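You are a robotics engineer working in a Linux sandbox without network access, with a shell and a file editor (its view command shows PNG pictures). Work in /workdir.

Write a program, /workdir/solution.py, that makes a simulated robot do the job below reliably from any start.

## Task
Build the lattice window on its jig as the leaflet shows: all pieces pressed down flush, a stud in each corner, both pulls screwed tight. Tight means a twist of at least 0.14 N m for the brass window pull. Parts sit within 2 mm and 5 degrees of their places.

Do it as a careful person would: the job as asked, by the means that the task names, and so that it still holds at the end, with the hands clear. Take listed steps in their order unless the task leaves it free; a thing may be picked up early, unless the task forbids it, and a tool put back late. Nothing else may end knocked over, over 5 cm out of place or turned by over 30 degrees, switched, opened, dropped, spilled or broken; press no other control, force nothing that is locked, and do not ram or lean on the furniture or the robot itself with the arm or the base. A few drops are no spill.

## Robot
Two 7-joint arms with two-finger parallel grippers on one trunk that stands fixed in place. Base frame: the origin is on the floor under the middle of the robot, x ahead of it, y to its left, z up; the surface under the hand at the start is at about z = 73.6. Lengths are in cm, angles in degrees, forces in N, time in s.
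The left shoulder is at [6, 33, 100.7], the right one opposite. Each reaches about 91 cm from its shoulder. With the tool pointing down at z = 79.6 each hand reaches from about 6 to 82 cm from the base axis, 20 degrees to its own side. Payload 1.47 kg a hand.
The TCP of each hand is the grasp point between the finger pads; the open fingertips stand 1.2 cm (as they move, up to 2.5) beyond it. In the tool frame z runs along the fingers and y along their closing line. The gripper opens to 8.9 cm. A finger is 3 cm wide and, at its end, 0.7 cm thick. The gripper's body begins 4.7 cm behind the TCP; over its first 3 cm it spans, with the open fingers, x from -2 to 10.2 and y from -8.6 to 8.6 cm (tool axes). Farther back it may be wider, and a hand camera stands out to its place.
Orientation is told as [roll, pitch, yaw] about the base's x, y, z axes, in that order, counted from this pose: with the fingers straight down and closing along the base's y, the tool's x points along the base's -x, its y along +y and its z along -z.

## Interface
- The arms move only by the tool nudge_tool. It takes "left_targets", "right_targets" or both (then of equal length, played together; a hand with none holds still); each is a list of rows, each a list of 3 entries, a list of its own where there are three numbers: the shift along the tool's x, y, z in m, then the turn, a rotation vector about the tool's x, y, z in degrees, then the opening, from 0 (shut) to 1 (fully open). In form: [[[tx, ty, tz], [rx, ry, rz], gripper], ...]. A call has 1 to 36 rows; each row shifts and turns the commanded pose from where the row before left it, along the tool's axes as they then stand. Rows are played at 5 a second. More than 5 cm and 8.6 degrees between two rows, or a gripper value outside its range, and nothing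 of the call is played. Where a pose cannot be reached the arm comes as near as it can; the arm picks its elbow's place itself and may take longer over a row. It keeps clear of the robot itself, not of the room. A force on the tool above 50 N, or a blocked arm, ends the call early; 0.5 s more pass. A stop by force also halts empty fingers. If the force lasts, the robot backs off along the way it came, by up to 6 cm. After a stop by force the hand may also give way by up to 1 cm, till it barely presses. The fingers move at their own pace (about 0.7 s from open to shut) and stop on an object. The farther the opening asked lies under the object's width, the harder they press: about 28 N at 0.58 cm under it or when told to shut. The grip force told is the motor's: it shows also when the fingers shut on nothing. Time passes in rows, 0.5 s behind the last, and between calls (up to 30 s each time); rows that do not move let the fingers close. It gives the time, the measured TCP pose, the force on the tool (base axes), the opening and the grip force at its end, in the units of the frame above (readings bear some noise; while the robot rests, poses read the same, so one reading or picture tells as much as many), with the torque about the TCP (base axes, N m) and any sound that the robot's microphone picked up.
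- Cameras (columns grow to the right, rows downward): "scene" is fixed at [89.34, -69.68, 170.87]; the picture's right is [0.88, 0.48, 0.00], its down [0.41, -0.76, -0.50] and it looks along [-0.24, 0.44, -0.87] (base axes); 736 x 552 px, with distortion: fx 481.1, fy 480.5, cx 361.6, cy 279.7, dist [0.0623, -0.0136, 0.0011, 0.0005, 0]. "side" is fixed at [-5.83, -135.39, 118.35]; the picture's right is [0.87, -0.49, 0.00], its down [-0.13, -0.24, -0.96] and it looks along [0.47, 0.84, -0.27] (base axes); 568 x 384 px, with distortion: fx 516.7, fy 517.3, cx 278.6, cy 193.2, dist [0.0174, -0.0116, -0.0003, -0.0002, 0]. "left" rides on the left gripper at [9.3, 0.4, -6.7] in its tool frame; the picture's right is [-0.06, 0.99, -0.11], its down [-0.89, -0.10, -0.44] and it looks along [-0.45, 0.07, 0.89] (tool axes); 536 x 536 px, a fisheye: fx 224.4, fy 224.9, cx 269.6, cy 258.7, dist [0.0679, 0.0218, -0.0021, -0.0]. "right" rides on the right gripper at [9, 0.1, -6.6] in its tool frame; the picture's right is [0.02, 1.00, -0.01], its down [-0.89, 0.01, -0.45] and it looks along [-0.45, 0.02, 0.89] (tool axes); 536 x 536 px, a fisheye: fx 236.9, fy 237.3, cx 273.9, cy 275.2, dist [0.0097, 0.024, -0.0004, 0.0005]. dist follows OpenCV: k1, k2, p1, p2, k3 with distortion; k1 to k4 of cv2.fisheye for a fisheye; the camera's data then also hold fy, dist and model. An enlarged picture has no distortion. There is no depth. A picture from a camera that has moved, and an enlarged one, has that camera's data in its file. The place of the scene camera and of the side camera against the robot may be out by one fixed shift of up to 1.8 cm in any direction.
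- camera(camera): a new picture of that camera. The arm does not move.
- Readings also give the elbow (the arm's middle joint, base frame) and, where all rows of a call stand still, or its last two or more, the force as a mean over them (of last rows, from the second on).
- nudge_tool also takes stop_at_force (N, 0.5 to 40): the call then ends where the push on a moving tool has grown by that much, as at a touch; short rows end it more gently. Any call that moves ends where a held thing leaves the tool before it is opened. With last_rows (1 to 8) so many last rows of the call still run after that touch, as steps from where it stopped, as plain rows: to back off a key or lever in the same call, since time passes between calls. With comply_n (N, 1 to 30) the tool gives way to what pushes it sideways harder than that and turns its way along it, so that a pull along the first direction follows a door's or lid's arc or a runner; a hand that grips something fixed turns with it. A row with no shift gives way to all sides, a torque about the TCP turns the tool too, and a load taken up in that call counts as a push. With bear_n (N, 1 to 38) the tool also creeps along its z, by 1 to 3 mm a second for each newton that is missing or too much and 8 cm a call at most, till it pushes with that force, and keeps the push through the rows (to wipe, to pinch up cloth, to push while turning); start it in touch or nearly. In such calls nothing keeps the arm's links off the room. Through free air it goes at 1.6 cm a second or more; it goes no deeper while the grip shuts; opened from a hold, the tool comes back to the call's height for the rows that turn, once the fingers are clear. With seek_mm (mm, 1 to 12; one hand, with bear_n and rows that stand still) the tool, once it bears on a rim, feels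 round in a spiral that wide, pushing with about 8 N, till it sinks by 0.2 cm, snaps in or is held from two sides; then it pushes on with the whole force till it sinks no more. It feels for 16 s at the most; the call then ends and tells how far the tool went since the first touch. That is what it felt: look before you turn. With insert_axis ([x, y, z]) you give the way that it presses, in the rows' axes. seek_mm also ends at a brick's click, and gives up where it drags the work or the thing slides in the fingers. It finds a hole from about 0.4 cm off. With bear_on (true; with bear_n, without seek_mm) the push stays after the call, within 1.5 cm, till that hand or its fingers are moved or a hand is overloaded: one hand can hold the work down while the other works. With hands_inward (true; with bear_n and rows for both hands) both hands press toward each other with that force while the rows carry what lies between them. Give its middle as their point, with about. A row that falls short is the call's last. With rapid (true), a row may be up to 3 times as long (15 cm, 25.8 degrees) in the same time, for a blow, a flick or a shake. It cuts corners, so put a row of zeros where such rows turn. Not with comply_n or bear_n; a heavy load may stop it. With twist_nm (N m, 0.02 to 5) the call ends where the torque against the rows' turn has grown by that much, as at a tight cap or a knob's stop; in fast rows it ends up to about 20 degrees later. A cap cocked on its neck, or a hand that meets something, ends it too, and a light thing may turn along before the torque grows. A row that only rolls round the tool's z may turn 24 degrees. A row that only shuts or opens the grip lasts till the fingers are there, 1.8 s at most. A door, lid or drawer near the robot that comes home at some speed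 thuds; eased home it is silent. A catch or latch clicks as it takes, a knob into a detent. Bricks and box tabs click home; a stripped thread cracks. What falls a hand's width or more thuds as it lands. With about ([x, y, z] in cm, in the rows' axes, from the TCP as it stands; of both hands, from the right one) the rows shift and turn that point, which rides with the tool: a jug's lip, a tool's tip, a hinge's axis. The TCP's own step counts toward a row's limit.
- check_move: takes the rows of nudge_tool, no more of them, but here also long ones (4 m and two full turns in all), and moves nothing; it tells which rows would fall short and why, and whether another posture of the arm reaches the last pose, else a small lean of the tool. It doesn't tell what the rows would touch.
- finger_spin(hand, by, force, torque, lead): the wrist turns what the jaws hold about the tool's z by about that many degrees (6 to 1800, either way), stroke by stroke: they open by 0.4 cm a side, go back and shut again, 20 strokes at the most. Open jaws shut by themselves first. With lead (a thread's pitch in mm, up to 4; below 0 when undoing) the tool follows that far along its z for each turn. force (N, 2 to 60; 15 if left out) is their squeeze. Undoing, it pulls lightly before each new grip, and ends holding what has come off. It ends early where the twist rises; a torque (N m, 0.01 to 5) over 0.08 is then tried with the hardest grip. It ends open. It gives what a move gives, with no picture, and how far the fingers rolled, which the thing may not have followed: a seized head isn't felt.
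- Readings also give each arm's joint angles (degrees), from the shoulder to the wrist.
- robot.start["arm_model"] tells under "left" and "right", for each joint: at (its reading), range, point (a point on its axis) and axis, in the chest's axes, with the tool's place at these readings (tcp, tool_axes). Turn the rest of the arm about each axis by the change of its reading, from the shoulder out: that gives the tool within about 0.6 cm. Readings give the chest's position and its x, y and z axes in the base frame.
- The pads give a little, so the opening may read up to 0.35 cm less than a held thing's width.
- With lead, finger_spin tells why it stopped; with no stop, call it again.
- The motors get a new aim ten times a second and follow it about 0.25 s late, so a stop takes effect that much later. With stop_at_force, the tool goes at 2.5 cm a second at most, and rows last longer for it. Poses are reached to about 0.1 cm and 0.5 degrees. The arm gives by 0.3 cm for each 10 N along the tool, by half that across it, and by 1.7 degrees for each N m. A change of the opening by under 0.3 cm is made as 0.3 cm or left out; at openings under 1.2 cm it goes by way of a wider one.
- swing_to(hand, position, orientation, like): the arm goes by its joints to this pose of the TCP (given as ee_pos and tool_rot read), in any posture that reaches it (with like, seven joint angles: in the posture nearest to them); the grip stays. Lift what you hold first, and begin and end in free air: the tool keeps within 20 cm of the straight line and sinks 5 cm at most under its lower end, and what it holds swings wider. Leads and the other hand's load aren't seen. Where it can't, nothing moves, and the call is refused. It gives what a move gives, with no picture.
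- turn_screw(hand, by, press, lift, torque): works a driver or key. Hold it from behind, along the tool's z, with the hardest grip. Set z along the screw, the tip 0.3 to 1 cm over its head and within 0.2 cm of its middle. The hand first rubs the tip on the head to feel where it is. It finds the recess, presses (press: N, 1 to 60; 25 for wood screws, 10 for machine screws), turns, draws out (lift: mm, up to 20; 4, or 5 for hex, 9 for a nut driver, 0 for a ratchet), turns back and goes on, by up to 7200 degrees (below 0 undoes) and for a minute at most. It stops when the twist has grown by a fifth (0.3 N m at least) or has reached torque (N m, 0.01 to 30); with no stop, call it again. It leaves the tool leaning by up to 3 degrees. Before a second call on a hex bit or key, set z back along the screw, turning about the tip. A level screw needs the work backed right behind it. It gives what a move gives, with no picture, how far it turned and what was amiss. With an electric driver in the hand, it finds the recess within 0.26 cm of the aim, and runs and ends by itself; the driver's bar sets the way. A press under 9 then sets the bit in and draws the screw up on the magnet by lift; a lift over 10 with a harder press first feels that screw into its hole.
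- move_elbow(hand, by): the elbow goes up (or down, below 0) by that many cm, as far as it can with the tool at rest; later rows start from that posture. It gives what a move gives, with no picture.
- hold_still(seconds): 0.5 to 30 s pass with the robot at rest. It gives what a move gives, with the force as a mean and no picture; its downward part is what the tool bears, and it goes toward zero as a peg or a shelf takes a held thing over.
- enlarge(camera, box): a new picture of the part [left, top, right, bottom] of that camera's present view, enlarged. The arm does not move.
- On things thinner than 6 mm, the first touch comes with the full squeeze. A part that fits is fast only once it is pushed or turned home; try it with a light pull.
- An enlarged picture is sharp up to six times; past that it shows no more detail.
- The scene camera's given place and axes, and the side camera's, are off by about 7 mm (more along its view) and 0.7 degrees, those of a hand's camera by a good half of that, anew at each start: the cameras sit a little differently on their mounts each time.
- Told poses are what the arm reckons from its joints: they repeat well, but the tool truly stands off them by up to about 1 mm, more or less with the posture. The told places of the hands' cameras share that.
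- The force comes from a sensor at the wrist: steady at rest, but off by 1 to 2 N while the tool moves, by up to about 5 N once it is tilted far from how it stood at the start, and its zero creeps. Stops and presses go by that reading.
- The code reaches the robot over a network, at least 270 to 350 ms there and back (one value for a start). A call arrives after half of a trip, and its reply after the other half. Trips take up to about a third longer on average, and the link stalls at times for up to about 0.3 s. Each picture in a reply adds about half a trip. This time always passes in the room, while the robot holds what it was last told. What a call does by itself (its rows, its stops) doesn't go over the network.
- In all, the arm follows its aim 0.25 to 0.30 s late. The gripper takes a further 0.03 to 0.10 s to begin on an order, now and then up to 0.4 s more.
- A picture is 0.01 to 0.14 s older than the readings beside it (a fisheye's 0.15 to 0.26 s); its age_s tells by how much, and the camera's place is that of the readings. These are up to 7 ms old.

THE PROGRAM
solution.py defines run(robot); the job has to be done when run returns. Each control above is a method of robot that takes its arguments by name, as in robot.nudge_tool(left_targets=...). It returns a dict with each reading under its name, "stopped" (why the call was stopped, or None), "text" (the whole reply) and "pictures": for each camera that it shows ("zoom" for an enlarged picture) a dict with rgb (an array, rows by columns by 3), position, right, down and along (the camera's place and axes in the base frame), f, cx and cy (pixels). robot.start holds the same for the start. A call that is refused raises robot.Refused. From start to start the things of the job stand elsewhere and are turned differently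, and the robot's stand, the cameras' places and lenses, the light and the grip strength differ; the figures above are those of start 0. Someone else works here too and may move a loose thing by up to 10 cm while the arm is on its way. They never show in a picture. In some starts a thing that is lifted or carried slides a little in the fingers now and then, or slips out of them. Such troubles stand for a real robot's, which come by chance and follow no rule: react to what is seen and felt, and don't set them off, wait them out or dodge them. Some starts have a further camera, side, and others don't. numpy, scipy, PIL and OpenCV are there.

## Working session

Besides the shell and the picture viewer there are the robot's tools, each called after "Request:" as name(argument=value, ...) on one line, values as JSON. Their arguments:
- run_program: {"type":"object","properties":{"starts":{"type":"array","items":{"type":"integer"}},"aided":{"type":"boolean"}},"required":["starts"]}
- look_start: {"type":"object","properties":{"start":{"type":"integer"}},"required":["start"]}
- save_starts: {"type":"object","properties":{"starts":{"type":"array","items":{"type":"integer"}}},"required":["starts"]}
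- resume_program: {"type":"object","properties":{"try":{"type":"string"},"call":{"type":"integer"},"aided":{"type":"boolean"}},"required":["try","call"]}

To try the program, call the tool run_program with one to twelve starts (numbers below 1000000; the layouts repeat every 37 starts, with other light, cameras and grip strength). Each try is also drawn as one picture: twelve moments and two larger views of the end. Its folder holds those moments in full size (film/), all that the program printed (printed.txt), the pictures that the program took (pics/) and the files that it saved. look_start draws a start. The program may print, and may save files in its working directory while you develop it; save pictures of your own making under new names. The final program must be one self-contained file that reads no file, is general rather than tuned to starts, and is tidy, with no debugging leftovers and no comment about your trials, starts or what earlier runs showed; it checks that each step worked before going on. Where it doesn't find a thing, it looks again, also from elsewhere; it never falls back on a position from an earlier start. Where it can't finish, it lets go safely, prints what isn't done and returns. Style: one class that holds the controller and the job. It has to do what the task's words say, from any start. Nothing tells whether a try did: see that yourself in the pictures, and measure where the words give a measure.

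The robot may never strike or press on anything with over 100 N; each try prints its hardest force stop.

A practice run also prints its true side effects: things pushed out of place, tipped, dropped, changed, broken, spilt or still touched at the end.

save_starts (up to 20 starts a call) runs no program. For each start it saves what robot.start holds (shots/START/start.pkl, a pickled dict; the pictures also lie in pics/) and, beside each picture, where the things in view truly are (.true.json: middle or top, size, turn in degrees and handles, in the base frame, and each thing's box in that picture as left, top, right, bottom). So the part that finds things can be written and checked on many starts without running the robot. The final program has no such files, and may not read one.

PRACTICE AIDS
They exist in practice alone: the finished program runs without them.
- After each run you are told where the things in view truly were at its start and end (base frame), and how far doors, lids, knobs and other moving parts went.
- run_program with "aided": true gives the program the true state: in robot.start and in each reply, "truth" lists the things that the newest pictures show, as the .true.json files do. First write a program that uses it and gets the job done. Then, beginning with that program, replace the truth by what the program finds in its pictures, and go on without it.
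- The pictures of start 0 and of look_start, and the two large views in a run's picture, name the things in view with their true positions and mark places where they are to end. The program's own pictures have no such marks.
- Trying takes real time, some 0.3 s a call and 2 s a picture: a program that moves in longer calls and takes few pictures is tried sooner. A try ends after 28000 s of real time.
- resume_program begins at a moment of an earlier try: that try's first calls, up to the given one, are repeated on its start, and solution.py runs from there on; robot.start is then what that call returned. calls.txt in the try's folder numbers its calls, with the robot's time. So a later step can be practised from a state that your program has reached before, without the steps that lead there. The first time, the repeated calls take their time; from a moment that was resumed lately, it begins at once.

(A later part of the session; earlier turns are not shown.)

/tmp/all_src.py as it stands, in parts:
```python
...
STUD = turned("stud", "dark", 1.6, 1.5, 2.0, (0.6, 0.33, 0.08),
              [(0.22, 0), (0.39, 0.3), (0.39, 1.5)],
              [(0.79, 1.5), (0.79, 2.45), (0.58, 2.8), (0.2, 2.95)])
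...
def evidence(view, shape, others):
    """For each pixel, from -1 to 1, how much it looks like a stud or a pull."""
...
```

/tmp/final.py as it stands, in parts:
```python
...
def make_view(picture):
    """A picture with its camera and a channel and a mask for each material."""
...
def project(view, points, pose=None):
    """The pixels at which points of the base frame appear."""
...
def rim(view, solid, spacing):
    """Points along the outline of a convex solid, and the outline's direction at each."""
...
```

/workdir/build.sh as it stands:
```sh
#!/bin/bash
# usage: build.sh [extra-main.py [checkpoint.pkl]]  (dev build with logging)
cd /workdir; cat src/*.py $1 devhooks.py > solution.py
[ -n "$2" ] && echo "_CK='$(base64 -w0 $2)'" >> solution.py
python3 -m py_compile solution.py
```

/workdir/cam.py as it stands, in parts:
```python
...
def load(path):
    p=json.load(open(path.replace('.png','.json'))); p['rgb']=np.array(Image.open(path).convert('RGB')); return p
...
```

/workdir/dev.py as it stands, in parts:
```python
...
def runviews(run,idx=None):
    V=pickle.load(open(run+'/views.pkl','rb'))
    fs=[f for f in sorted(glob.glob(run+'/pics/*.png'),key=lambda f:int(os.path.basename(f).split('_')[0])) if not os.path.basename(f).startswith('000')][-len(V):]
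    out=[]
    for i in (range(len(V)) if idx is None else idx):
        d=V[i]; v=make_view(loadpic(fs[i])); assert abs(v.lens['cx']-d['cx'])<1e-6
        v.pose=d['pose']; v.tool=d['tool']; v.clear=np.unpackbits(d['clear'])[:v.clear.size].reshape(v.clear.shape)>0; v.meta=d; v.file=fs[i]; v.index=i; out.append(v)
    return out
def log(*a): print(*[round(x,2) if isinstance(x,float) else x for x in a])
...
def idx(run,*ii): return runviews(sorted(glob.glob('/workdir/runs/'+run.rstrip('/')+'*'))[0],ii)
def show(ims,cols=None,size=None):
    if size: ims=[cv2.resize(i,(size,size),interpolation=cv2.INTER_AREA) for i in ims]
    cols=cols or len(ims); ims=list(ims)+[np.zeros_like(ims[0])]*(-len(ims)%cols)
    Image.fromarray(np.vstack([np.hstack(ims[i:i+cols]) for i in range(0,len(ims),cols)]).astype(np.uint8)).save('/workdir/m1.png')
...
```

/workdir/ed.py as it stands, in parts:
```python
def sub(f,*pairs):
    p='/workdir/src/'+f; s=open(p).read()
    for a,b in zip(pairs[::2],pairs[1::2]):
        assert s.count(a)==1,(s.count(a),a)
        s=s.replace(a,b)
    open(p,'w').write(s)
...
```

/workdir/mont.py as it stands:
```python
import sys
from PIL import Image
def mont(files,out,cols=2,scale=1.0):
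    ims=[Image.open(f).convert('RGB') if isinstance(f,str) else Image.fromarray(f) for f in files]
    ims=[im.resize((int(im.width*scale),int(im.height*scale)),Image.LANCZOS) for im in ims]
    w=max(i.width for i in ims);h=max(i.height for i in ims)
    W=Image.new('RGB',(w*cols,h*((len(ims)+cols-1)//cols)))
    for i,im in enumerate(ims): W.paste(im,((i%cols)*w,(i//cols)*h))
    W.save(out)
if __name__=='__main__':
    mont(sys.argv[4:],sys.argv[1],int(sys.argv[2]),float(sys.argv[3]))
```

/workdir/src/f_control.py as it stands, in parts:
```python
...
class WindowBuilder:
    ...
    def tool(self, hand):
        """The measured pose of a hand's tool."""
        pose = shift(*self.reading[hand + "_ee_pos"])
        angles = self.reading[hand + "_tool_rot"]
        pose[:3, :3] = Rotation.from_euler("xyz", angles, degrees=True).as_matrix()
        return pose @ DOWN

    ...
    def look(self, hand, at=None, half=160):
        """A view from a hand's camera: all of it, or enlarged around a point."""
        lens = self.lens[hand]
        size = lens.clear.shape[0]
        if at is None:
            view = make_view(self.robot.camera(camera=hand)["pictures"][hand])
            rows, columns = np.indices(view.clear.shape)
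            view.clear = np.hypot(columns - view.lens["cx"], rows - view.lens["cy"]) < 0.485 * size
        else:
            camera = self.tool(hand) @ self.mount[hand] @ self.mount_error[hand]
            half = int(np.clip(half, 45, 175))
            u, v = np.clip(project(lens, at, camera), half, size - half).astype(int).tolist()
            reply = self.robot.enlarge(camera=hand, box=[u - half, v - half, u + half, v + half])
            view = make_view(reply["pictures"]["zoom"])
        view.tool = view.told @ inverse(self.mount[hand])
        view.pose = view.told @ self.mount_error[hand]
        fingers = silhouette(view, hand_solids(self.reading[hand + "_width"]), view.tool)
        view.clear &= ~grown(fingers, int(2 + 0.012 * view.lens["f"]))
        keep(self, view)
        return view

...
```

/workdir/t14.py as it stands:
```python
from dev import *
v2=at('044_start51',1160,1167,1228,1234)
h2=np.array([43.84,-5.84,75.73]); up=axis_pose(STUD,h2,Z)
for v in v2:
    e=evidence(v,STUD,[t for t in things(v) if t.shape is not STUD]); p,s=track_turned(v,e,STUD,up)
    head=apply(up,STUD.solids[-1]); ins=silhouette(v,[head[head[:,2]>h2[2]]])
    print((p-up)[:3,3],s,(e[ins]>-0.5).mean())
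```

View /workdir/m1.png

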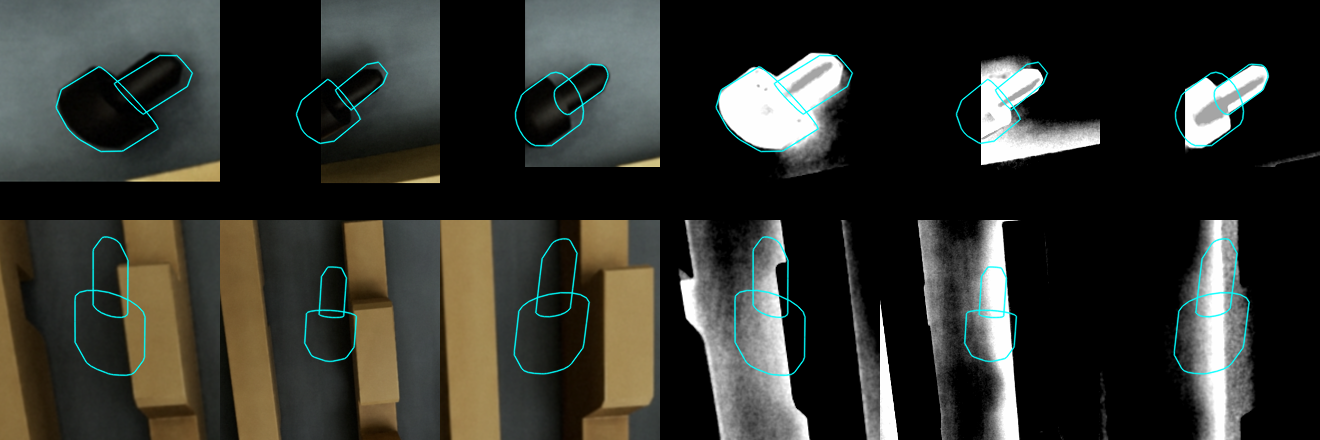

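```bash
cd /workdir && grep -E "inspect stud|survey|seen" runs/044_start52/printed.txt | grep -v jig | cut -c1-120 | head -20; cat > t12.py <<'E'
from dev import *
vs=idx('044_start52',7,8,9,12,13)
ims=[v.rgb for v in vs]+[np.dstack([(evidence(v,STUD,[])+1)*127]*3) for v in vs]
show(ims,5,280); print([v.level for v in vs])
E
python3 t12.py
```

```text
[134] inspect stud [ 47.36 -18.47   1.95] [0. 0. 1.] 0.84 views 23
[144] inspect stud [ 38.96 -36.24   1.95] [0. 0. 1.] 0.98 views 26
[153] inspect stud [ 57.2  -31.99   1.06] [-0.95 -0.03 -0.32] 0.62 views 29
[162] inspect stud [ 38.79 -18.77   2.02] [0. 0. 1.] 0.94 views 32
[172] inspect stud [ 60.62 -32.01   1.17] [-0.98  0.   -0.21] 0.55 views 35
[190] inspect stud [29.33 10.82  0.98] [ 0.71  0.55 -0.44] 0.6 views 38
[190] survey missing [('stud', 1)] views 7
[239] inspect stud [ 38.79 -18.75   1.96] [0. 0. 1.] 0.94 views 51
[252] inspect stud [42.02 17.61  2.06] [0. 0. 1.] 0.96 views 54
[252] survey missing [] views 41
[771]   seen [-0.22  0.04 -0.  ] [ 0.   -0.    0.03] 0.97 0
[1088]   seen [-0.23 -0.12  0.  ] [0. 0. 0.] 0.64 True
[1091]   seen [-0.23 -0.11  0.  ] [0. 0. 0.] 0.48 True
[133.29754638671875, 137.80197143554688, 126.88238525390625, 187.5015106201172, 138.99493408203125]
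```

View /workdir/m1.png

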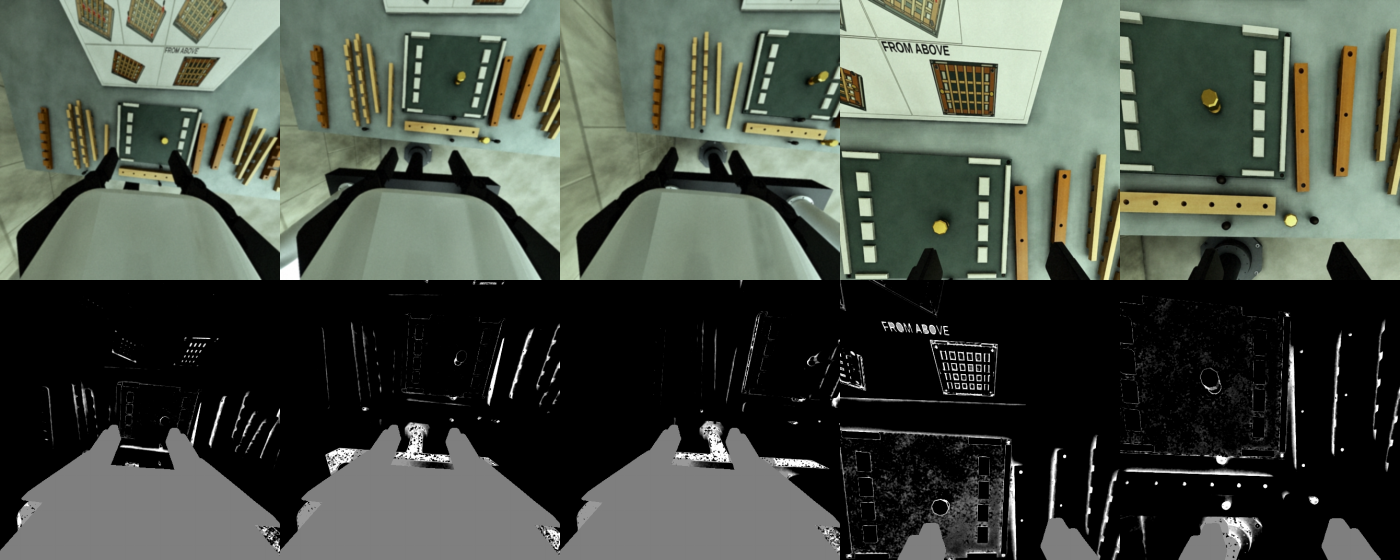

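```bash
cd /workdir && python3 - <<'E'
import glob,json,pickle,numpy as np
rows=[]
for run in sorted(glob.glob('runs/044_*')+glob.glob('runs/040_*')+glob.glob('runs/026_*')):
    V=pickle.load(open(run+'/views.pkl','rb'))
    for hand,sl in (('left',slice(7,12)),('right',slice(12,17))):
        c=json.load(open(sorted(glob.glob(run+f'/pics/*_{hand}.json'))[0]))
        rows.append((round(c['f']),run[5:],hand,round(c['cx']),round(c['cy']),c['dist'][:2],[round(v['f']) for v in V[sl]], c.get('width'),c.get('size')))
rows.sort()
for r in rows[:9]+rows[9:-3:6]+rows[-3:]: print(*r)
from PIL import Image
print(set(Image.open(f).size for f in glob.glob('runs/04[04]_*/pics/000_left.png')+glob.glob('runs/04[04]_*/pics/000_right.png')), set(Image.open(f).size for f in glob.glob('runs/044_start52/pics/*zoom.png')))
E
```

```text
207 040_start40 right 269 260 [0.1067, 0.0344] [229, 229, 229, 229, 229] None None
212 026_start18 right 265 275 [0.1196, 0.0094] [125, 125, 125, 125, 162] None None
212 040_start18 right 265 275 [0.1196, 0.0094] [125, 125, 125, 162, 125] None None
213 040_start37 right 276 264 [0.0999, 0.028] [228, 228, 228, 228, 228] None None
217 026_start16 left 258 277 [0.0986, 0.0238] [238, 237, 238, 238, 238] None None
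217 026_start41 right 259 259 [0.0775, 0.0352] [241, 241, 241, 241, 241] None None
217 040_start41 right 259 259 [0.0775, 0.0352] [241, 241, 241, 241, 241] None None
221 040_start44 right 260 279 [0.0836, 0.0098] [239, 239, 238, 239, 238] None None
222 044_start55 left 270 277 [0.0683, 0.0164] [240, 240, 240, 240, 240] None None
223 040_start40 left 272 270 [0.0758, 0.0199] [239, 238, 239, 239, 239] None None
230 040_start50 right 272 263 [0.0478, 0.0133] [167, 167, 167, 167, 167] None None
231 044_start47 left 272 264 [0.083, 0.0311] [272, 272, 272, 272, 272] None None
235 026_start9 left 269 259 [0.0498, 0.0283] [168, 168, 168, 168, 168] None None
238 026_start19 right 273 271 [0.0872, 0.015] [177, 177, 177, 177, 177] None None
241 044_start47 right 264 272 [0.0343, 0.0012] [251, 251, 251, 251, 251] None None
244 044_start48 left 260 274 [0.0517, 0.0137] [255, 254, 262, 255, 255] None None
248 026_start19 left 278 263 [0.042, 0.0283] [262, 263, 262, 263, 262] None None
250 044_start51 right 272 268 [0.072, 0.0217] [285, 285, 285, 285, 285] None None
259 044_start51 left 271 274 [0.0405, 0.008] [270, 271, 271, 271, 271] None None
262 040_start39 right 277 272 [0.0368, 0.0146] [280, 281, 281, 281, 282] None None
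265 026_start16 right 269 276 [0.0387, -0.0008] [278, 278, 276, 278, 276] None None
{(536, 536)} {(536, 536)}
```

```bash
cd /workdir && python3 - <<'E'
import glob,json,pickle,numpy as np
from dev import *
for run in ['044_start52','040_start18','040_start50','026_start19','044_start51']:
    vs=idx(run,7,8,12,13,17,18,19)
    for hand in ('left','right'):
        c=json.load(open(sorted(glob.glob(f'runs/{run}/pics/*_{hand}.json'))[0])); print(run,hand,{k:c[k] for k in c if k in('f','fy','cx','cy','dist','model')})
    print([(round(v.lens['f']),round(v.lens['cx']),round(v.lens['cy'])) for v in vs])
import collections
print(sorted(round(pickle.load(open(r+'/views.pkl','rb'))[i]['f']) for r in glob.glob('runs/04[04]_*')+glob.glob('runs/02[56]_*') for i in (8,13)))
E
```

```text
044_start52 left {'f': 223.1, 'cx': 280.6, 'cy': 260.4, 'fy': 223.5, 'dist': [0.0454, 0.029, -0.0019, 0.0001], 'model': 'fisheye'}
044_start52 right {'f': 243.8, 'cx': 278.9, 'cy': 269.8, 'fy': 244.3, 'dist': [0.0633, 0.0167, 0.0028, 0.0005], 'model': 'fisheye'}
[(125, 268, 268), (125, 268, 268), (264, 292, 415), (264, 294, 415), (570, 704, 764), (1031, 286, 126), (605, -116, 775)]
040_start18 left {'f': 245.6, 'cx': 278.6, 'cy': 270.8, 'fy': 246.1, 'dist': [0.0722, 0.0187, 0.0025, -0.0002], 'model': 'fisheye'}
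040_start18 right {'f': 211.5, 'cx': 265.3, 'cy': 275.4, 'fy': 212.0, 'dist': [0.1196, 0.0094, -0.0019, 0.0], 'model': 'fisheye'}
[(266, 276, 430), (265, 276, 431), (125, 268, 268), (125, 268, 268), (707, 668, 554), (900, 274, 183), (661, -132, 644)]
040_start50 left {'f': 256.8, 'cx': 267.9, 'cy': 266.9, 'fy': 257.3, 'dist': [0.0397, 0.0096, -0.0017, -0.0002], 'model': 'fisheye'}
040_start50 right {'f': 229.7, 'cx': 271.6, 'cy': 262.8, 'fy': 230.2, 'dist': [0.0478, 0.0133, 0.0003, -0.0001], 'model': 'fisheye'}
[(278, 279, 403), (278, 279, 403), (167, 358, 358), (167, 358, 358), (601, 686, 756), (1075, 313, 82), (643, -140, 750)]
026_start19 left {'f': 248.1, 'cx': 278.2, 'cy': 262.6, 'fy': 248.6, 'dist': [0.042, 0.0283, 0.0024, -0.0003], 'model': 'fisheye'}
026_start19 right {'f': 237.7, 'cx': 273.0, 'cy': 270.7, 'fy': 238.2, 'dist': [0.0872, 0.015, -0.0029, 0.0006], 'model': 'fisheye'}
[(262, 266, 426), (263, 266, 424), (177, 379, 379), (177, 379, 379), (562, 724, 756), (1018, 342, 211), (619, -37, 802)]
044_start51 left {'f': 259.3, 'cx': 270.6, 'cy': 274.1, 'fy': 259.8, 'dist': [0.0405, 0.008, 0.0032, -0.0002], 'model': 'fisheye'}
044_start51 right {'f': 250.0, 'cx': 272.0, 'cy': 268.5, 'fy': 250.5, 'dist': [0.072, 0.0217, 0.0001, -0.0], 'model': 'fisheye'}
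[(270, 258, 432), (271, 258, 431), (285, 285, 410), (285, 287, 410), (581, 712, 791), (1049, 305, 67), (644, -172, 773)]
[125, 125, 125, 125, 125, 125, 125, 125, 164, 164, 166, 167, 167, 168, 168, 170, 174, 174, 177, 180, 228, 229, 235, 237, 238, 238, 239, 239, 240, 241, 241, 241, 241, 242, 243, 243, 245, 245, 246, 250, 251, 252, 253, 254, 254, 255, 255, 257, 258, 260, 262, 262, 263, 263, 263, 264, 265, 265, 269, 270, 271, 271, 271, 272, 275, 276, 277, 278, 278, 279, 280, 281, 281, 282, 285, 286, 287, 288, 290, 303]
```

```bash
cd /workdir && cat > solution.py <<'E'
def run(robot):
    for hand in ("left", "right"):
        c = robot.start["pictures"][hand]
        if c["f"] > 239: continue
        out = []
        for u, v, h in [(275,160,160),(275,170,160),(275,185,160),(275,200,160),(275,215,160),(275,150,150),(275,140,140),(150,150,150),(200,200,150),(60,60,60),(120,120,60),(275,60,60)]:
            p = robot.enlarge(camera=hand, box=[u-h, v-h, u+h, v+h])["pictures"]["zoom"]
            out.append(f"{u},{v},{h}:{p['f']:.0f},{p['cx']:.0f},{p['cy']:.0f}")
        print(hand, c["f"], " ".join(out))
E
```

```text
(no output)
```

Request:
run_program(starts=[52,50], aided=true)

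```text
start 52: the program ran to its end; ended at 6 s after 12 calls; force stops 0; side effects: none; picture: runs/046_start52/film.png
truly, at the start (base frame, cm): long frame piece middle [58.3, -64.8, 75.8], turned 1.0 degrees; long frame piece middle [56.7, 35.2, 75.8], turned 171.0 degrees; long lattice bar middle [59.4, 17.0, 75.8], turned 1.0 degrees; long lattice bar middle [58.1, 21.3, 75.8], turned -1.0 degrees; long lattice bar middle [52.7, -70.4, 75.8], turned -173.0 degrees; short frame piece middle [55.7, -33.8, 75.8], turned 1.0 degrees; short frame piece middle [58.5, -42.0, 75.8], turned -2.0 degrees; short lattice bar middle [61.3, -49.9, 75.8], turned -1.0 degrees; short lattice bar middle [54.2, 6.2, 75.8], turned 175.0 degrees; short lattice bar middle [54.6, -54.0, 75.8], turned -7.0 degrees; short lattice bar middle [51.5, -58.3, 75.8], turned -11.0 degrees; short lattice bar middle [59.7, 12.2, 75.8], turned -177.0 degrees; iron corner stud middle [42.0, 17.5, 76.3], turned 144.0 degrees; iron corner stud middle [38.7, -18.8, 76.3], turned 17.0 degrees; iron corner stud middle [39.0, -36.1, 76.3], turned -41.0 degrees; iron corner stud middle [47.3, -18.6, 76.3], turned -59.0 degrees
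truly, at the end (base frame, cm): long frame piece middle [58.3, -64.8, 75.8], turned 1.0 degrees; long frame piece middle [56.7, 35.2, 75.8], turned 171.0 degrees; long lattice bar middle [59.4, 17.0, 75.8], turned 1.0 degrees; long lattice bar middle [58.1, 21.3, 75.8], turned -1.0 degrees; long lattice bar middle [52.7, -70.4, 75.8], turned -173.0 degrees; short frame piece middle [55.7, -33.8, 75.8], turned 1.0 degrees; short frame piece middle [58.5, -42.0, 75.8], turned -2.0 degrees; short lattice bar middle [61.3, -49.9, 75.8], turned -1.0 degrees; short lattice bar middle [54.2, 6.2, 75.8], turned 175.0 degrees; short lattice bar middle [54.6, -54.0, 75.8], turned -7.0 degrees; short lattice bar middle [51.5, -58.3, 75.8], turned -11.0 degrees; short lattice bar middle [59.7, 12.2, 75.8], turned -177.0 degrees; iron corner stud middle [42.0, 17.5, 76.3], turned 144.0 degrees; iron corner stud middle [38.7, -18.8, 76.3], turned 17.0 degrees; iron corner stud middle [39.0, -36.1, 76.3], turned -41.0 degrees; iron corner stud middle [47.3, -18.6, 76.3], turned -59.0 degrees
left 223.1 275,160,160:125,268,268 275,170,160:125,268,268 275,185,160:125,268,268 275,200,160:164,351,351 275,215,160:237,281,364 275,150,150:125,268,268 275,140,140:125,268,268 150,150,150:125,268,268 200,200,150:195,419,419 60,60,60:410,879,879 120,120,60:307,658,658 275,60,60:450,287,854

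start 50: the program ran to its end; ended at 6 s after 12 calls; force stops 0; side effects: none; picture: runs/046_start50/film.png
truly, at the start (base frame, cm): long frame piece middle [66.4, 35.4, 74.7], turned 2.0 degrees; long frame piece middle [60.8, 22.8, 74.7], turned 5.0 degrees; long lattice bar middle [73.5, -47.0, 74.7], turned -171.0 degrees; long lattice bar middle [72.7, -32.4, 74.7], turned 175.0 degrees; long lattice bar middle [61.9, 49.5, 74.7], turned 22.0 degrees; short frame piece middle [63.7, -56.4, 74.7], turned -23.0 degrees; short frame piece middle [58.9, 29.6, 74.7], turned -3.0 degrees; short lattice bar middle [67.4, -26.5, 74.7], turned 3.0 degrees; short lattice bar middle [66.3, -36.4, 74.7], turned -5.0 degrees; short lattice bar middle [78.2, -41.0, 74.7], turned -1.0 degrees; short lattice bar middle [66.4, 17.6, 74.7], turned 11.0 degrees; short lattice bar middle [67.9, -19.7, 74.7], turned -177.0 degrees; iron corner stud middle [46.6, -2.9, 75.3], turned -34.0 degrees; iron corner stud middle [55.0, 10.8, 75.3], turned 98.0 degrees; iron corner stud middle [48.4, 16.4, 75.3], turned 93.0 degrees; iron corner stud middle [50.2, -20.2, 75.3], turned -16.0 degrees
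truly, at the end (base frame, cm): long frame piece middle [66.4, 35.4, 74.7], turned 2.0 degrees; long frame piece middle [60.8, 22.8, 74.7], turned 5.0 degrees; long lattice bar middle [73.5, -47.0, 74.7], turned -171.0 degrees; long lattice bar middle [72.7, -32.4, 74.7], turned 175.0 degrees; long lattice bar middle [61.9, 49.5, 74.7], turned 22.0 degrees; short frame piece middle [63.7, -56.4, 74.7], turned -23.0 degrees; short frame piece middle [58.9, 29.6, 74.7], turned -3.0 degrees; short lattice bar middle [67.4, -26.5, 74.7], turned 3.0 degrees; short lattice bar middle [66.3, -36.4, 74.7], turned -5.0 degrees; short lattice bar middle [78.2, -41.0, 74.7], turned -1.0 degrees; short lattice bar middle [66.4, 17.6, 74.7], turned 11.0 degrees; short lattice bar middle [67.9, -19.7, 74.7], turned -177.0 degrees; iron corner stud middle [46.6, -2.9, 75.3], turned -34.0 degrees; iron corner stud middle [55.0, 10.8, 75.3], turned 98.0 degrees; iron corner stud middle [48.4, 16.4, 75.3], turned 93.0 degrees; iron corner stud middle [50.2, -20.2, 75.3], turned -16.0 degrees
right 229.7 275,160,160:125,268,268 275,170,160:125,268,268 275,185,160:125,268,268 275,200,160:230,260,395 275,215,160:243,260,368 275,150,150:125,268,268 275,140,140:125,268,268 150,150,150:222,476,476 200,200,150:199,427,427 60,60,60:401,860,860 120,120,60:306,656,656 275,60,60:457,256,854
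```

```bash
cd /workdir && PYTHONPATH=/workdir python3 - <<'E'
from ed import *
sub('f_control.py','''            camera = self.tool(hand) @ self.mount[hand] @ self.mount_error[hand]
            half = int(np.clip(half, 45, 175))
            u, v = np.clip(project(lens, at, camera), half, size - half).astype(int).tolist()
            reply = self.robot.enlarge(camera=hand, box=[u - half, v - half, u + half, v + half])
            view = make_view(reply["pictures"]["zoom"])
''','''            pixel = project(lens, at, self.tool(hand) @ self.mount[hand] @ self.mount_error[hand])
            for inset in (half, half + 60):
                u, v = np.clip(pixel, inset, size - inset).astype(int).tolist()
                reply = self.robot.enlarge(camera=hand, box=[u - half, v - half, u + half, v + half])
                view = make_view(reply["pictures"]["zoom"])
                if view.lens["f"] > 0.8 * lens.lens["f"]:
                    break
                log("  coarse") if len(_V) < 9 else None
''','''        """A view from a hand's camera: all of it, or enlarged around a point."""
''','''        """A view from a hand's camera: all of it, or enlarged around a point.

        An enlargement that comes out coarse is taken again, farther from the fisheye's rim.
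        """
''')
s=open('dev.py').read()
old=s[s.index("    fs=[f for f in sorted(glob.glob(run+'/pics/*.png')"):s.index("    out=[]\n    for i in (range")]
new='''    fa=[f for f in sorted(glob.glob(run+'/pics/*.png'),key=lambda f:int(os.path.basename(f).split('_')[0])) if not os.path.basename(f).startswith('000')]
    fs=[]
    for d in V[::-1]:
        while True:
            f=fa.pop(); j=json.load(open(f.replace('.png','.json')))
            if abs(j['cx']-d['cx'])<1e-6 and abs(j['f']-d['f'])<1e-6: break
        fs.insert(0,f)
'''
open('dev.py','w').write(s.replace(old,new))
E
./build.sh && python3 final.py && python3 t14.py && sed -n '/def look(/,/return view/p' /tmp/final.py; df -h /workdir | tail -1
```

```text
1924 lines; long: []
unused globals []
unknown self attrs set()
[0.   0.05 0.  ] 0.8586295832052092 0.9515331355093967
[-0.28  0.04  0.  ] 0.6259326428480321 0.9823087129588678
[0.   0.04 0.  ] 0.869010328737946 0.9682902909447532
[-0.26  0.08  0.  ] 0.6291242358816571 0.9633347883020515
    def look(self, hand, at=None, half=160):
        """A view from a hand's camera: all of it, or enlarged around a point.

        An enlargement that comes out coarse is taken again, farther from the fisheye's rim.
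        """
        lens = self.lens[hand]
        size = lens.clear.shape[0]
        if at is None:
            view = make_view(self.robot.camera(camera=hand)["pictures"][hand])
            rows, columns = np.indices(view.clear.shape)
            view.clear = np.hypot(columns - view.lens["cx"], rows - view.lens["cy"]) < 0.485 * size
        else:
            pixel = project(lens, at, self.tool(hand) @ self.mount[hand] @ self.mount_error[hand])
            for inset in (half, half + 60):
                u, v = np.clip(pixel, inset, size - inset).astype(int).tolist()
                reply = self.robot.enlarge(camera=hand, box=[u - half, v - half, u + half, v + half])
                view = make_view(reply["pictures"]["zoom"])
                if view.lens["f"] > 0.8 * lens.lens["f"]:
                    break
        view.tool = view.told @ inverse(self.mount[hand])
        view.pose = view.told @ self.mount_error[hand]
        fingers = silhouette(view, hand_solids(self.reading[hand + "_width"]), view.tool)
        view.clear &= ~grown(fingers, int(2 + 0.012 * view.lens["f"]))
        return view
/dev/vda        252G  5.5G   76G   7% /
```

Request:
run_program(starts=[20,21,22,23,24,25,26,74,75,76,77,78])

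```text
start 20: the program ran to its end; ended at 1579 s after 705 calls; force stops 0; side effects: none; picture: runs/047_start20/film.png
truly, at the start (base frame, cm): long frame piece middle [63.4, 25.0, 74.0], turned 8.0 degrees; long frame piece middle [62.2, 30.0, 74.0], turned 9.0 degrees; long lattice bar middle [68.1, -20.5, 74.0], turned -168.0 degrees; long lattice bar middle [76.9, -42.5, 74.0], turned -2.0 degrees; long lattice bar middle [62.5, 37.4, 74.0], turned -174.0 degrees; short frame piece middle [66.9, -14.0, 74.0], turned -3.0 degrees; short frame piece middle [56.4, 55.8, 74.0], turned 179.0 degrees; short lattice bar middle [69.1, -24.3, 74.0], turned 5.0 degrees; short lattice bar middle [75.2, -26.7, 74.0], turned 4.0 degrees; short lattice bar middle [67.5, -33.5, 74.0], turned 1.0 degrees; short lattice bar middle [68.6, -37.9, 74.0], turned 7.0 degrees; short lattice bar middle [60.8, 41.6, 74.0], turned -170.0 degrees; iron corner stud middle [43.2, 32.3, 74.6], turned 56.0 degrees; iron corner stud middle [49.8, -20.0, 74.6], turned 76.0 degrees; iron corner stud middle [47.5, -6.6, 74.6], turned -105.0 degrees; iron corner stud middle [52.7, 3.9, 74.6], turned -134.0 degrees
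truly, at the end (base frame, cm): long frame piece middle [77.4, 7.6, 75.2], turned -83.0 degrees; long frame piece middle [57.9, 5.2, 75.2], turned -83.0 degrees; long lattice bar middle [63.1, 5.9, 75.2], turned -83.0 degrees; long lattice bar middle [67.6, 6.4, 75.2], turned 97.0 degrees; long lattice bar middle [72.2, 7.0, 75.2], turned 97.0 degrees; short frame piece middle [69.3, -7.3, 75.2], turned 7.0 degrees; short frame piece middle [66.0, 20.1, 75.2], turned -173.0 degrees; short lattice bar middle [67.1, 10.8, 75.2], turned 7.0 degrees; short lattice bar middle [68.1, 2.1, 75.2], turned 7.0 degrees; short lattice bar middle [67.6, 6.4, 75.2], turned 7.0 degrees; short lattice bar middle [68.6, -2.3, 75.2], turned 7.0 degrees; short lattice bar middle [66.6, 15.2, 75.2], turned -173.0 degrees; iron corner stud middle [59.6, -8.4, 76.0], turned 16.0 degrees; iron corner stud middle [56.2, 18.9, 76.0], turned 95.0 degrees; iron corner stud middle [75.7, 21.3, 76.0], turned -95.0 degrees; iron corner stud middle [79.0, -6.1, 76.0], turned -133.0 degrees
ealign [-0.11 -0.22  0.06]
The window is built.
                                                                                                                                                                                                                                                                                                                                                                                                                                                                                                                                                                                                                                                                                                                                                                                                                                                                                                                                                                                                                                                                                                                                                                                                                                                                                                                        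                                                                                                                                                                                                                                                                                                                                                                                                                                                                                                                                                                                                                                                                                                                                                                                                                                                                                                                                                                                                                                                                                                                                                                                                                          .

start 21: the program ran to its end; ended at 1735 s after 782 calls; force stops 0; side effects: none; picture: runs/047_start21/film.png
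truly, at the start (base frame, cm): long frame piece middle [55.0, -33.3, 75.5], turned 175.0 degrees; long frame piece middle [61.5, 27.4, 75.5], turned -14.0 degrees; long lattice bar middle [57.8, -38.9, 75.5], turned -3.0 degrees; long lattice bar middle [50.1, -41.4, 75.5], turned 176.0 degrees; long lattice bar middle [61.9, 22.2, 75.5], turned 161.0 degrees; short frame piece middle [54.4, -18.9, 75.5], turned 2.0 degrees; short frame piece middle [66.7, 51.8, 75.5], turned 135.0 degrees; short lattice bar middle [58.1, -29.4, 75.5], turned -7.0 degrees; short lattice bar middle [57.2, -23.5, 75.5], turned 4.0 degrees; short lattice bar middle [57.6, 43.5, 75.5], turned 171.0 degrees; short lattice bar middle [54.3, 35.8, 75.5], turned -177.0 degrees; short lattice bar middle [44.7, -54.7, 75.5], turned -58.0 degrees; iron corner stud middle [59.3, 18.5, 76.1], turned 31.0 degrees; iron corner stud middle [44.2, 23.9, 76.1], turned 40.0 degrees; iron corner stud middle [40.1, 24.7, 76.1], turned 159.0 degrees; iron corner stud middle [37.4, 2.6, 76.1], turned -170.0 degrees
truly, at the end (base frame, cm): long frame piece middle [49.6, 2.1, 76.7], turned -95.0 degrees; long frame piece middle [69.2, 0.5, 76.7], turned -95.0 degrees; long lattice bar middle [54.8, 1.6, 76.7], turned 85.0 degrees; long lattice bar middle [59.4, 1.3, 76.7], turned -95.0 degrees; long lattice bar middle [64.0, 0.9, 76.7], turned 85.0 degrees; short frame piece middle [58.3, -12.5, 76.7], turned -5.0 degrees; short frame piece middle [60.5, 15.0, 76.7], turned 175.0 degrees; short lattice bar middle [59.1, -3.1, 76.7], turned -5.0 degrees; short lattice bar middle [59.4, 1.3, 76.7], turned -5.0 degrees; short lattice bar middle [60.1, 10.1, 76.7], turned 175.0 degrees; short lattice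 bar middle [59.8, 5.7, 76.7], turned 175.0 degrees; short lattice bar middle [58.7, -7.5, 76.7], turned -5.0 degrees; iron corner stud middle [70.3, 14.2, 77.5], turned 106.0 degrees; iron corner stud middle [50.8, 15.8, 77.5], turned 42.0 degrees; iron corner stud middle [68.1, -13.3, 77.5], turned -142.0 degrees; iron corner stud middle [48.5, -11.7, 77.5], turned 166.0 degrees
ealign [-0.18 -0.24  0.1 ]
The window is built.
                                                                                                                                                                                                                                                                                                                                                                                                                                                                                                                                                                                                                                                                                                                                                                                                                                                                                                                                                                                                                                                                                                                                                                                                                                                                                                                                                                                                                                                                                                                                                                                                                                                                                                                                                                                                                                                                                                                                                                                                                                                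                                                                                                                                                                                                                                                                                                                                                                                                                                                                                                  .

start 22: the program ran to its end; ended at 3575 s after 1960 calls; force stops 0; side effects: none; picture: runs/047_start22/film.png
truly, at the start (base frame, cm): long frame piece middle [58.6, -38.5, 75.6], turned -179.0 degrees; long frame piece middle [59.3, 27.3, 75.6], turned 8.0 degrees; long lattice bar middle [57.6, 31.7, 75.6], turned 3.0 degrees; long lattice bar middle [71.8, -42.5, 75.6], turned -1.0 degrees; long lattice bar middle [58.9, 22.1, 75.6], turned -178.0 degrees; short frame piece middle [68.3, 53.0, 75.6], turned 173.0 degrees; short frame piece middle [63.9, -50.5, 75.6], turned -171.0 degrees; short lattice bar middle [62.1, -29.2, 75.6], turned 9.0 degrees; short lattice bar middle [58.4, -34.5, 75.6], turned 1.0 degrees; short lattice bar middle [60.1, -20.4, 75.6], turned 9.0 degrees; short lattice bar middle [59.0, 40.7, 75.6], turned 24.0 degrees; short lattice bar middle [53.2, -24.8, 75.6], turned -179.0 degrees; iron corner stud middle [39.2, -2.5, 76.2], turned -173.0 degrees; iron corner stud middle [47.9, -14.5, 76.2], turned 50.0 degrees; iron corner stud middle [40.3, 18.5, 76.2], turned -156.0 degrees; iron corner stud middle [63.0, -16.4, 76.2], turned -79.0 degrees
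truly, at the end (base frame, cm): long frame piece middle [51.3, 0.7, 76.8], turned -89.0 degrees; long frame piece middle [70.9, 0.9, 76.8], turned -89.0 degrees; long lattice bar middle [56.5, 0.7, 76.8], turned -89.0 degrees; long lattice bar middle [65.7, 0.8, 76.8], turned 91.0 degrees; long lattice bar middle [61.1, 0.8, 76.8], turned 91.0 degrees; short frame piece middle [60.9, 14.6, 76.8], turned -179.0 degrees; short frame piece middle [61.3, -13.0, 76.8], turned -179.0 degrees; short lattice bar middle [61.2, -3.6, 76.8], turned 1.0 degrees; short lattice bar middle [61.3, -8.0, 76.8], turned 1.0 degrees; short lattice bar middle [61.1, 5.2, 76.8], turned 1.0 degrees; short lattice bar middle [61.0, 9.6, 76.8], turned 1.0 degrees; short lattice bar middle [61.1, 0.8, 76.8], turned -179.0 degrees; iron corner stud middle [51.2, 14.5, 77.6], turned -143.0 degrees; iron corner stud middle [71.1, -12.9, 77.6], turned 46.0 degrees; iron corner stud middle [63.1, 11.8, 77.4], turned -89.0 degrees; iron corner stud middle [51.5, -13.1, 77.6], turned -136.0 degrees
 -0.01 -0.01]
Not built in: 1 x stud, 2 x pull.
                                                                                                                                                                                                                                                                                                                                                                                                                                                                                                                                                                                                                                                                                                                                                                                                                                                                                                                                                                                                                                                                                                                                                                                                                                                                                                                 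                                                                                                                                                                                                                                                                                                                                                                                                                                                                                                                                                                                                                                                                                                                                                                                                                                                                                                                                                                                                                                                                                                                                                                                                                                 .

start 23: the program ran to its end; ended at 1206 s after 649 calls; force stops 0; side effects: none; picture: runs/047_start23/film.png
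truly, at the start (base frame, cm): long frame piece middle [56.6, -32.5, 75.2], turned -178.0 degrees; long frame piece middle [59.7, -55.2, 75.2], turned 168.0 degrees; long lattice bar middle [59.2, 14.0, 75.2], turned -6.0 degrees; long lattice bar middle [63.4, 32.4, 75.2], turned 0.0 degrees; long lattice bar middle [67.2, 40.9, 75.2], turned -1.0 degrees; short frame piece middle [64.4, 19.7, 75.2], turned -4.0 degrees; short frame piece middle [60.9, -47.9, 75.2], turned 178.0 degrees; short lattice bar middle [69.8, -22.7, 75.2], turned -3.0 degrees; short lattice bar middle [62.8, -39.1, 75.2], turned 2.0 degrees; short lattice bar middle [59.3, -28.0, 75.2], turned -3.0 degrees; short lattice bar middle [53.1, -43.2, 75.2], turned -175.0 degrees; short lattice bar middle [57.6, 25.9, 75.2], turned -8.0 degrees; iron corner stud middle [50.6, -2.9, 75.8], turned 67.0 degrees; iron corner stud middle [50.8, -16.9, 75.8], turned -66.0 degrees; iron corner stud middle [52.8, -36.5, 75.8], turned 43.0 degrees; iron corner stud middle [42.4, 1.8, 75.8], turned -149.0 degrees
truly, at the end (base frame, cm): long frame piece middle [74.2, -5.2, 76.4], turned -91.0 degrees; long frame piece middle [59.7, -55.2, 75.2], turned 168.0 degrees; long lattice bar middle [59.2, 14.0, 75.2], turned -6.0 degrees; long lattice bar middle [63.4, 32.4, 75.2], turned 0.0 degrees; long lattice bar middle [67.2, 40.9, 75.2], turned -1.0 degrees; short frame piece middle [64.4, 19.7, 75.2], turned -4.0 degrees; short frame piece middle [60.9, -47.9, 75.2], turned 178.0 degrees; short lattice bar middle [69.8, -22.7, 75.2], turned -3.0 degrees; short lattice bar middle [62.8, -39.1, 75.2], turned 2.0 degrees; short lattice bar middle [59.3, -28.0, 75.2], turned -3.0 degrees; short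 lattice bar middle [53.1, -43.2, 75.2], turned -175.0 degrees; short lattice bar middle [57.6, 25.9, 75.2], turned -8.0 degrees; iron corner stud middle [50.6, -2.9, 75.8], turned 67.0 degrees; iron corner stud middle [50.8, -16.9, 75.8], turned -66.0 degrees; iron corner stud middle [52.8, -36.5, 75.8], turned 43.0 degrees; iron corner stud middle [42.4, 1.8, 75.8], turned -149.0 degrees
ece, 5 x short lattice bar, 4 x stud, 2 x pull.
                                                                                                                                                                                                                                                                                                                                                                                                                                                                                                                                                                                                                                                                                                                                                                                                                                                                                                                                                                                                                                                                                                                                                                                                                                                                                                                                                                                                                                                                                                                                                                                                                                                                                                                                                                                                                                                                                                                                                                                                                                       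                                                                                                                                                                                                                                                                                                                                                                                                                                                                                                           .

start 24: the program ran to its end; ended at 1744 s after 824 calls; force stops 0; side effects: none; picture: runs/047_start24/film.png
truly, at the start (base frame, cm): long frame piece middle [70.7, 6.0, 75.2], turned 175.0 degrees; long frame piece middle [74.4, 37.5, 75.2], turned 138.0 degrees; long lattice bar middle [74.8, 17.5, 75.2], turned -6.0 degrees; long lattice bar middle [71.3, 10.9, 75.2], turned -8.0 degrees; long lattice bar middle [74.0, 27.9, 75.2], turned -24.0 degrees; short frame piece middle [60.4, -61.7, 75.2], turned -5.0 degrees; short frame piece middle [48.1, -44.8, 75.2], turned 99.0 degrees; short lattice bar middle [69.4, -39.5, 75.2], turned 3.0 degrees; short lattice bar middle [65.7, -44.0, 75.2], turned 4.0 degrees; short lattice bar middle [64.2, -51.0, 75.2], turned -14.0 degrees; short lattice bar middle [65.2, -56.8, 75.2], turned 1.0 degrees; short lattice bar middle [66.4, -34.2, 75.2], turned 179.0 degrees; iron corner stud middle [51.6, 8.4, 75.8], turned -128.0 degrees; iron corner stud middle [51.7, 4.1, 75.8], turned -18.0 degrees; iron corner stud middle [72.6, -30.7, 75.8], turned 117.0 degrees; iron corner stud middle [47.6, -12.9, 75.8], turned -134.0 degrees
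truly, at the end (base frame, cm): long frame piece middle [78.6, -13.8, 76.4], turned -92.0 degrees; long frame piece middle [59.0, -13.2, 76.4], turned 88.0 degrees; long lattice bar middle [68.8, -13.5, 76.4], turned -92.0 degrees; long lattice bar middle [73.4, -13.6, 76.4], turned 88.0 degrees; long lattice bar middle [64.2, -13.3, 76.4], turned -92.0 degrees; short frame piece middle [68.3, -27.3, 76.4], turned -2.0 degrees; short frame piece middle [69.2, 0.4, 76.4], turned 178.0 degrees; short lattice bar middle [68.8, -13.5, 76.4], turned -2.0 degrees; short lattice bar middle [69.1, -4.7, 76.4], turned -2.0 degrees; short lattice bar middle [68.6, -17.9, 76.4], turned -2.0 degrees; short lattice bar middle [68.5, -22.3, 76.4], turned -2.0 degrees; short lattice bar middle [68.9, -9.1, 76.4], turned 178.0 degrees; iron corner stud middle [59.4, 0.7, 77.2], turned -138.0 degrees; iron corner stud middle [58.5, -26.9, 77.2], turned -44.0 degrees; iron corner stud middle [79.0, 0.0, 77.2], turned 61.0 degrees; iron corner stud middle [78.1, -27.6, 77.2], turned -155.0 degrees
.02 [-0.4, -0.7, 1.7] None
The window is built.
                                                                                                                                                                                                                                                                                                                                                                                                                                                                                                                                                                                                                                                                                                                                                                                                                                                                                                                                                                                                                                                                                                                                                                                                                                                                                                    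                                                                                                                                                                                                                                                                                                                                                                                                                                                                                                                                                                                                                                                                                                                                                                                                                                                                                                                                                                                                                                                                                                                                                                                                                                              .

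start 25: the program ran to its end; ended at 1717 s after 796 calls; force stops 0; side effects: none; picture: runs/047_start25/film.png
truly, at the start (base frame, cm): long frame piece middle [61.5, 23.1, 74.2], turned -9.0 degrees; long frame piece middle [63.0, 30.7, 74.2], turned -5.0 degrees; long lattice bar middle [68.6, 36.2, 74.2], turned -1.0 degrees; long lattice bar middle [64.9, -32.1, 74.2], turned -179.0 degrees; long lattice bar middle [70.5, 53.3, 74.2], turned 173.0 degrees; short frame piece middle [61.4, -17.8, 74.2], turned -5.0 degrees; short frame piece middle [66.6, -23.7, 74.2], turned 174.0 degrees; short lattice bar middle [56.8, -27.4, 74.2], turned -3.0 degrees; short lattice bar middle [59.7, 42.8, 74.2], turned -177.0 degrees; short lattice bar middle [61.2, -36.2, 74.2], turned -3.0 degrees; short lattice bar middle [64.1, -40.6, 74.2], turned 7.0 degrees; short lattice bar middle [54.5, -50.2, 74.2], turned -12.0 degrees; iron corner stud middle [46.1, 35.0, 74.8], turned 107.0 degrees; iron corner stud middle [51.4, -8.2, 74.8], turned 81.0 degrees; iron corner stud middle [44.0, 8.9, 74.8], turned -4.0 degrees; iron corner stud middle [50.9, -22.7, 74.8], turned 148.0 degrees
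truly, at the end (base frame, cm): long frame piece middle [55.9, 3.8, 75.4], turned -91.0 degrees; long frame piece middle [75.5, 3.2, 75.4], turned -91.0 degrees; long lattice bar middle [65.7, 3.5, 75.4], turned -91.0 degrees; long lattice bar middle [61.1, 3.6, 75.4], turned -91.0 degrees; long lattice bar middle [70.3, 3.4, 75.4], turned 89.0 degrees; short frame piece middle [66.1, 17.3, 75.4], turned -2.0 degrees; short frame piece middle [65.4, -10.3, 75.4], turned 178.0 degrees; short lattice bar middle [65.9, 7.9, 75.4], turned -1.0 degrees; short lattice bar middle [66.0, 12.3, 75.4], turned 179.0 degrees; short lattice bar middle [65.7, 3.5, 75.4], turned -1.0 degrees; short lattice bar middle [65.6, -0.9, 75.4], turned -1.0 degrees; short lattice bar middle [65.5, -5.3, 75.4], turned -1.0 degrees; iron corner stud middle [56.3, 17.5, 76.2], turned 81.0 degrees; iron corner stud middle [75.2, -10.5, 76.2], turned 79.0 degrees; iron corner stud middle [75.9, 17.0, 76.2], turned -25.0 degrees; iron corner stud middle [55.6, -10.0, 76.2], turned 172.0 degrees
 0.02 [0.4, 0.5, 0.1] None
The window is built.
                                                                                                                                                                                                                                                                                                                                                                                                                                                                                                                                                                                                                                                                                                                                                                                                                                                                                                                                                                                                                                                                                                                                                                                                                                                                                                                  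                                                                                                                                                                                                                                                                                                                                                                                                                                                                                                                                                                                                                                                                                                                                                                                                                                                                                                                                                                                                                                                                                                                                                                                                                                .

start 26: the program ran to its end; ended at 907 s after 445 calls; force stops 0; side effects: none; picture: runs/047_start26/film.png
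truly, at the start (base frame, cm): long frame piece middle [65.9, 20.5, 74.1], turned 2.0 degrees; long frame piece middle [71.0, 31.0, 74.1], turned -1.0 degrees; long lattice bar middle [67.2, 27.1, 74.1], turned -3.0 degrees; long lattice bar middle [68.0, -36.2, 74.1], turned 175.0 degrees; long lattice bar middle [71.1, 44.1, 74.1], turned -1.0 degrees; short frame piece middle [71.1, -29.7, 74.1], turned -170.0 degrees; short frame piece middle [62.9, 36.6, 74.1], turned -171.0 degrees; short lattice bar middle [68.4, -19.1, 74.1], turned -171.0 degrees; short lattice bar middle [63.1, -55.2, 74.1], turned -7.0 degrees; short lattice bar middle [60.0, -26.7, 74.1], turned -161.0 degrees; short lattice bar middle [81.4, -42.0, 74.1], turned -177.0 degrees; short lattice bar middle [69.1, -48.6, 74.1], turned -10.0 degrees; iron corner stud middle [48.3, 23.0, 74.7], turned -33.0 degrees; iron corner stud middle [48.4, -6.4, 74.7], turned -38.0 degrees; iron corner stud middle [53.0, -18.0, 74.7], turned -28.0 degrees; iron corner stud middle [55.6, -11.1, 74.0], turned -100.0 degrees
truly, at the end (base frame, cm): long frame piece middle [60.0, 0.9, 75.3], turned -89.0 degrees; long frame piece middle [79.4, 4.1, 75.7], turned -88.0 degrees; long lattice bar middle [67.2, 27.1, 74.1], turned -3.0 degrees; long lattice bar middle [68.0, -36.2, 74.1], turned 175.0 degrees; long lattice bar middle [71.1, 44.1, 74.1], turned -1.0 degrees; short frame piece middle [71.1, -29.7, 74.1], turned -170.0 degrees; short frame piece middle [62.9, 36.6, 74.1], turned -171.0 degrees; short lattice bar middle [68.4, -19.1, 74.1], turned -171.0 degrees; short lattice bar middle [63.1, -55.2, 74.1], turned -7.0 degrees; short lattice bar middle [60.0, -26.7, 74.1], turned -161.0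 degrees; short lattice bar middle [81.4, -42.0, 74.1], turned -177.0 degrees; short lattice bar middle [69.1, -48.6, 74.1], turned -10.0 degrees; iron corner stud middle [48.3, 23.0, 74.7], turned -33.0 degrees; iron corner stud middle [48.4, -6.4, 74.7], turned -38.0 degrees; iron corner stud middle [53.0, -18.0, 74.7], turned -28.0 degrees; iron corner stud middle [55.6, -11.1, 74.0], turned -100.0 degrees
ece, 5 x short lattice bar, 4 x stud, 2 x pull.
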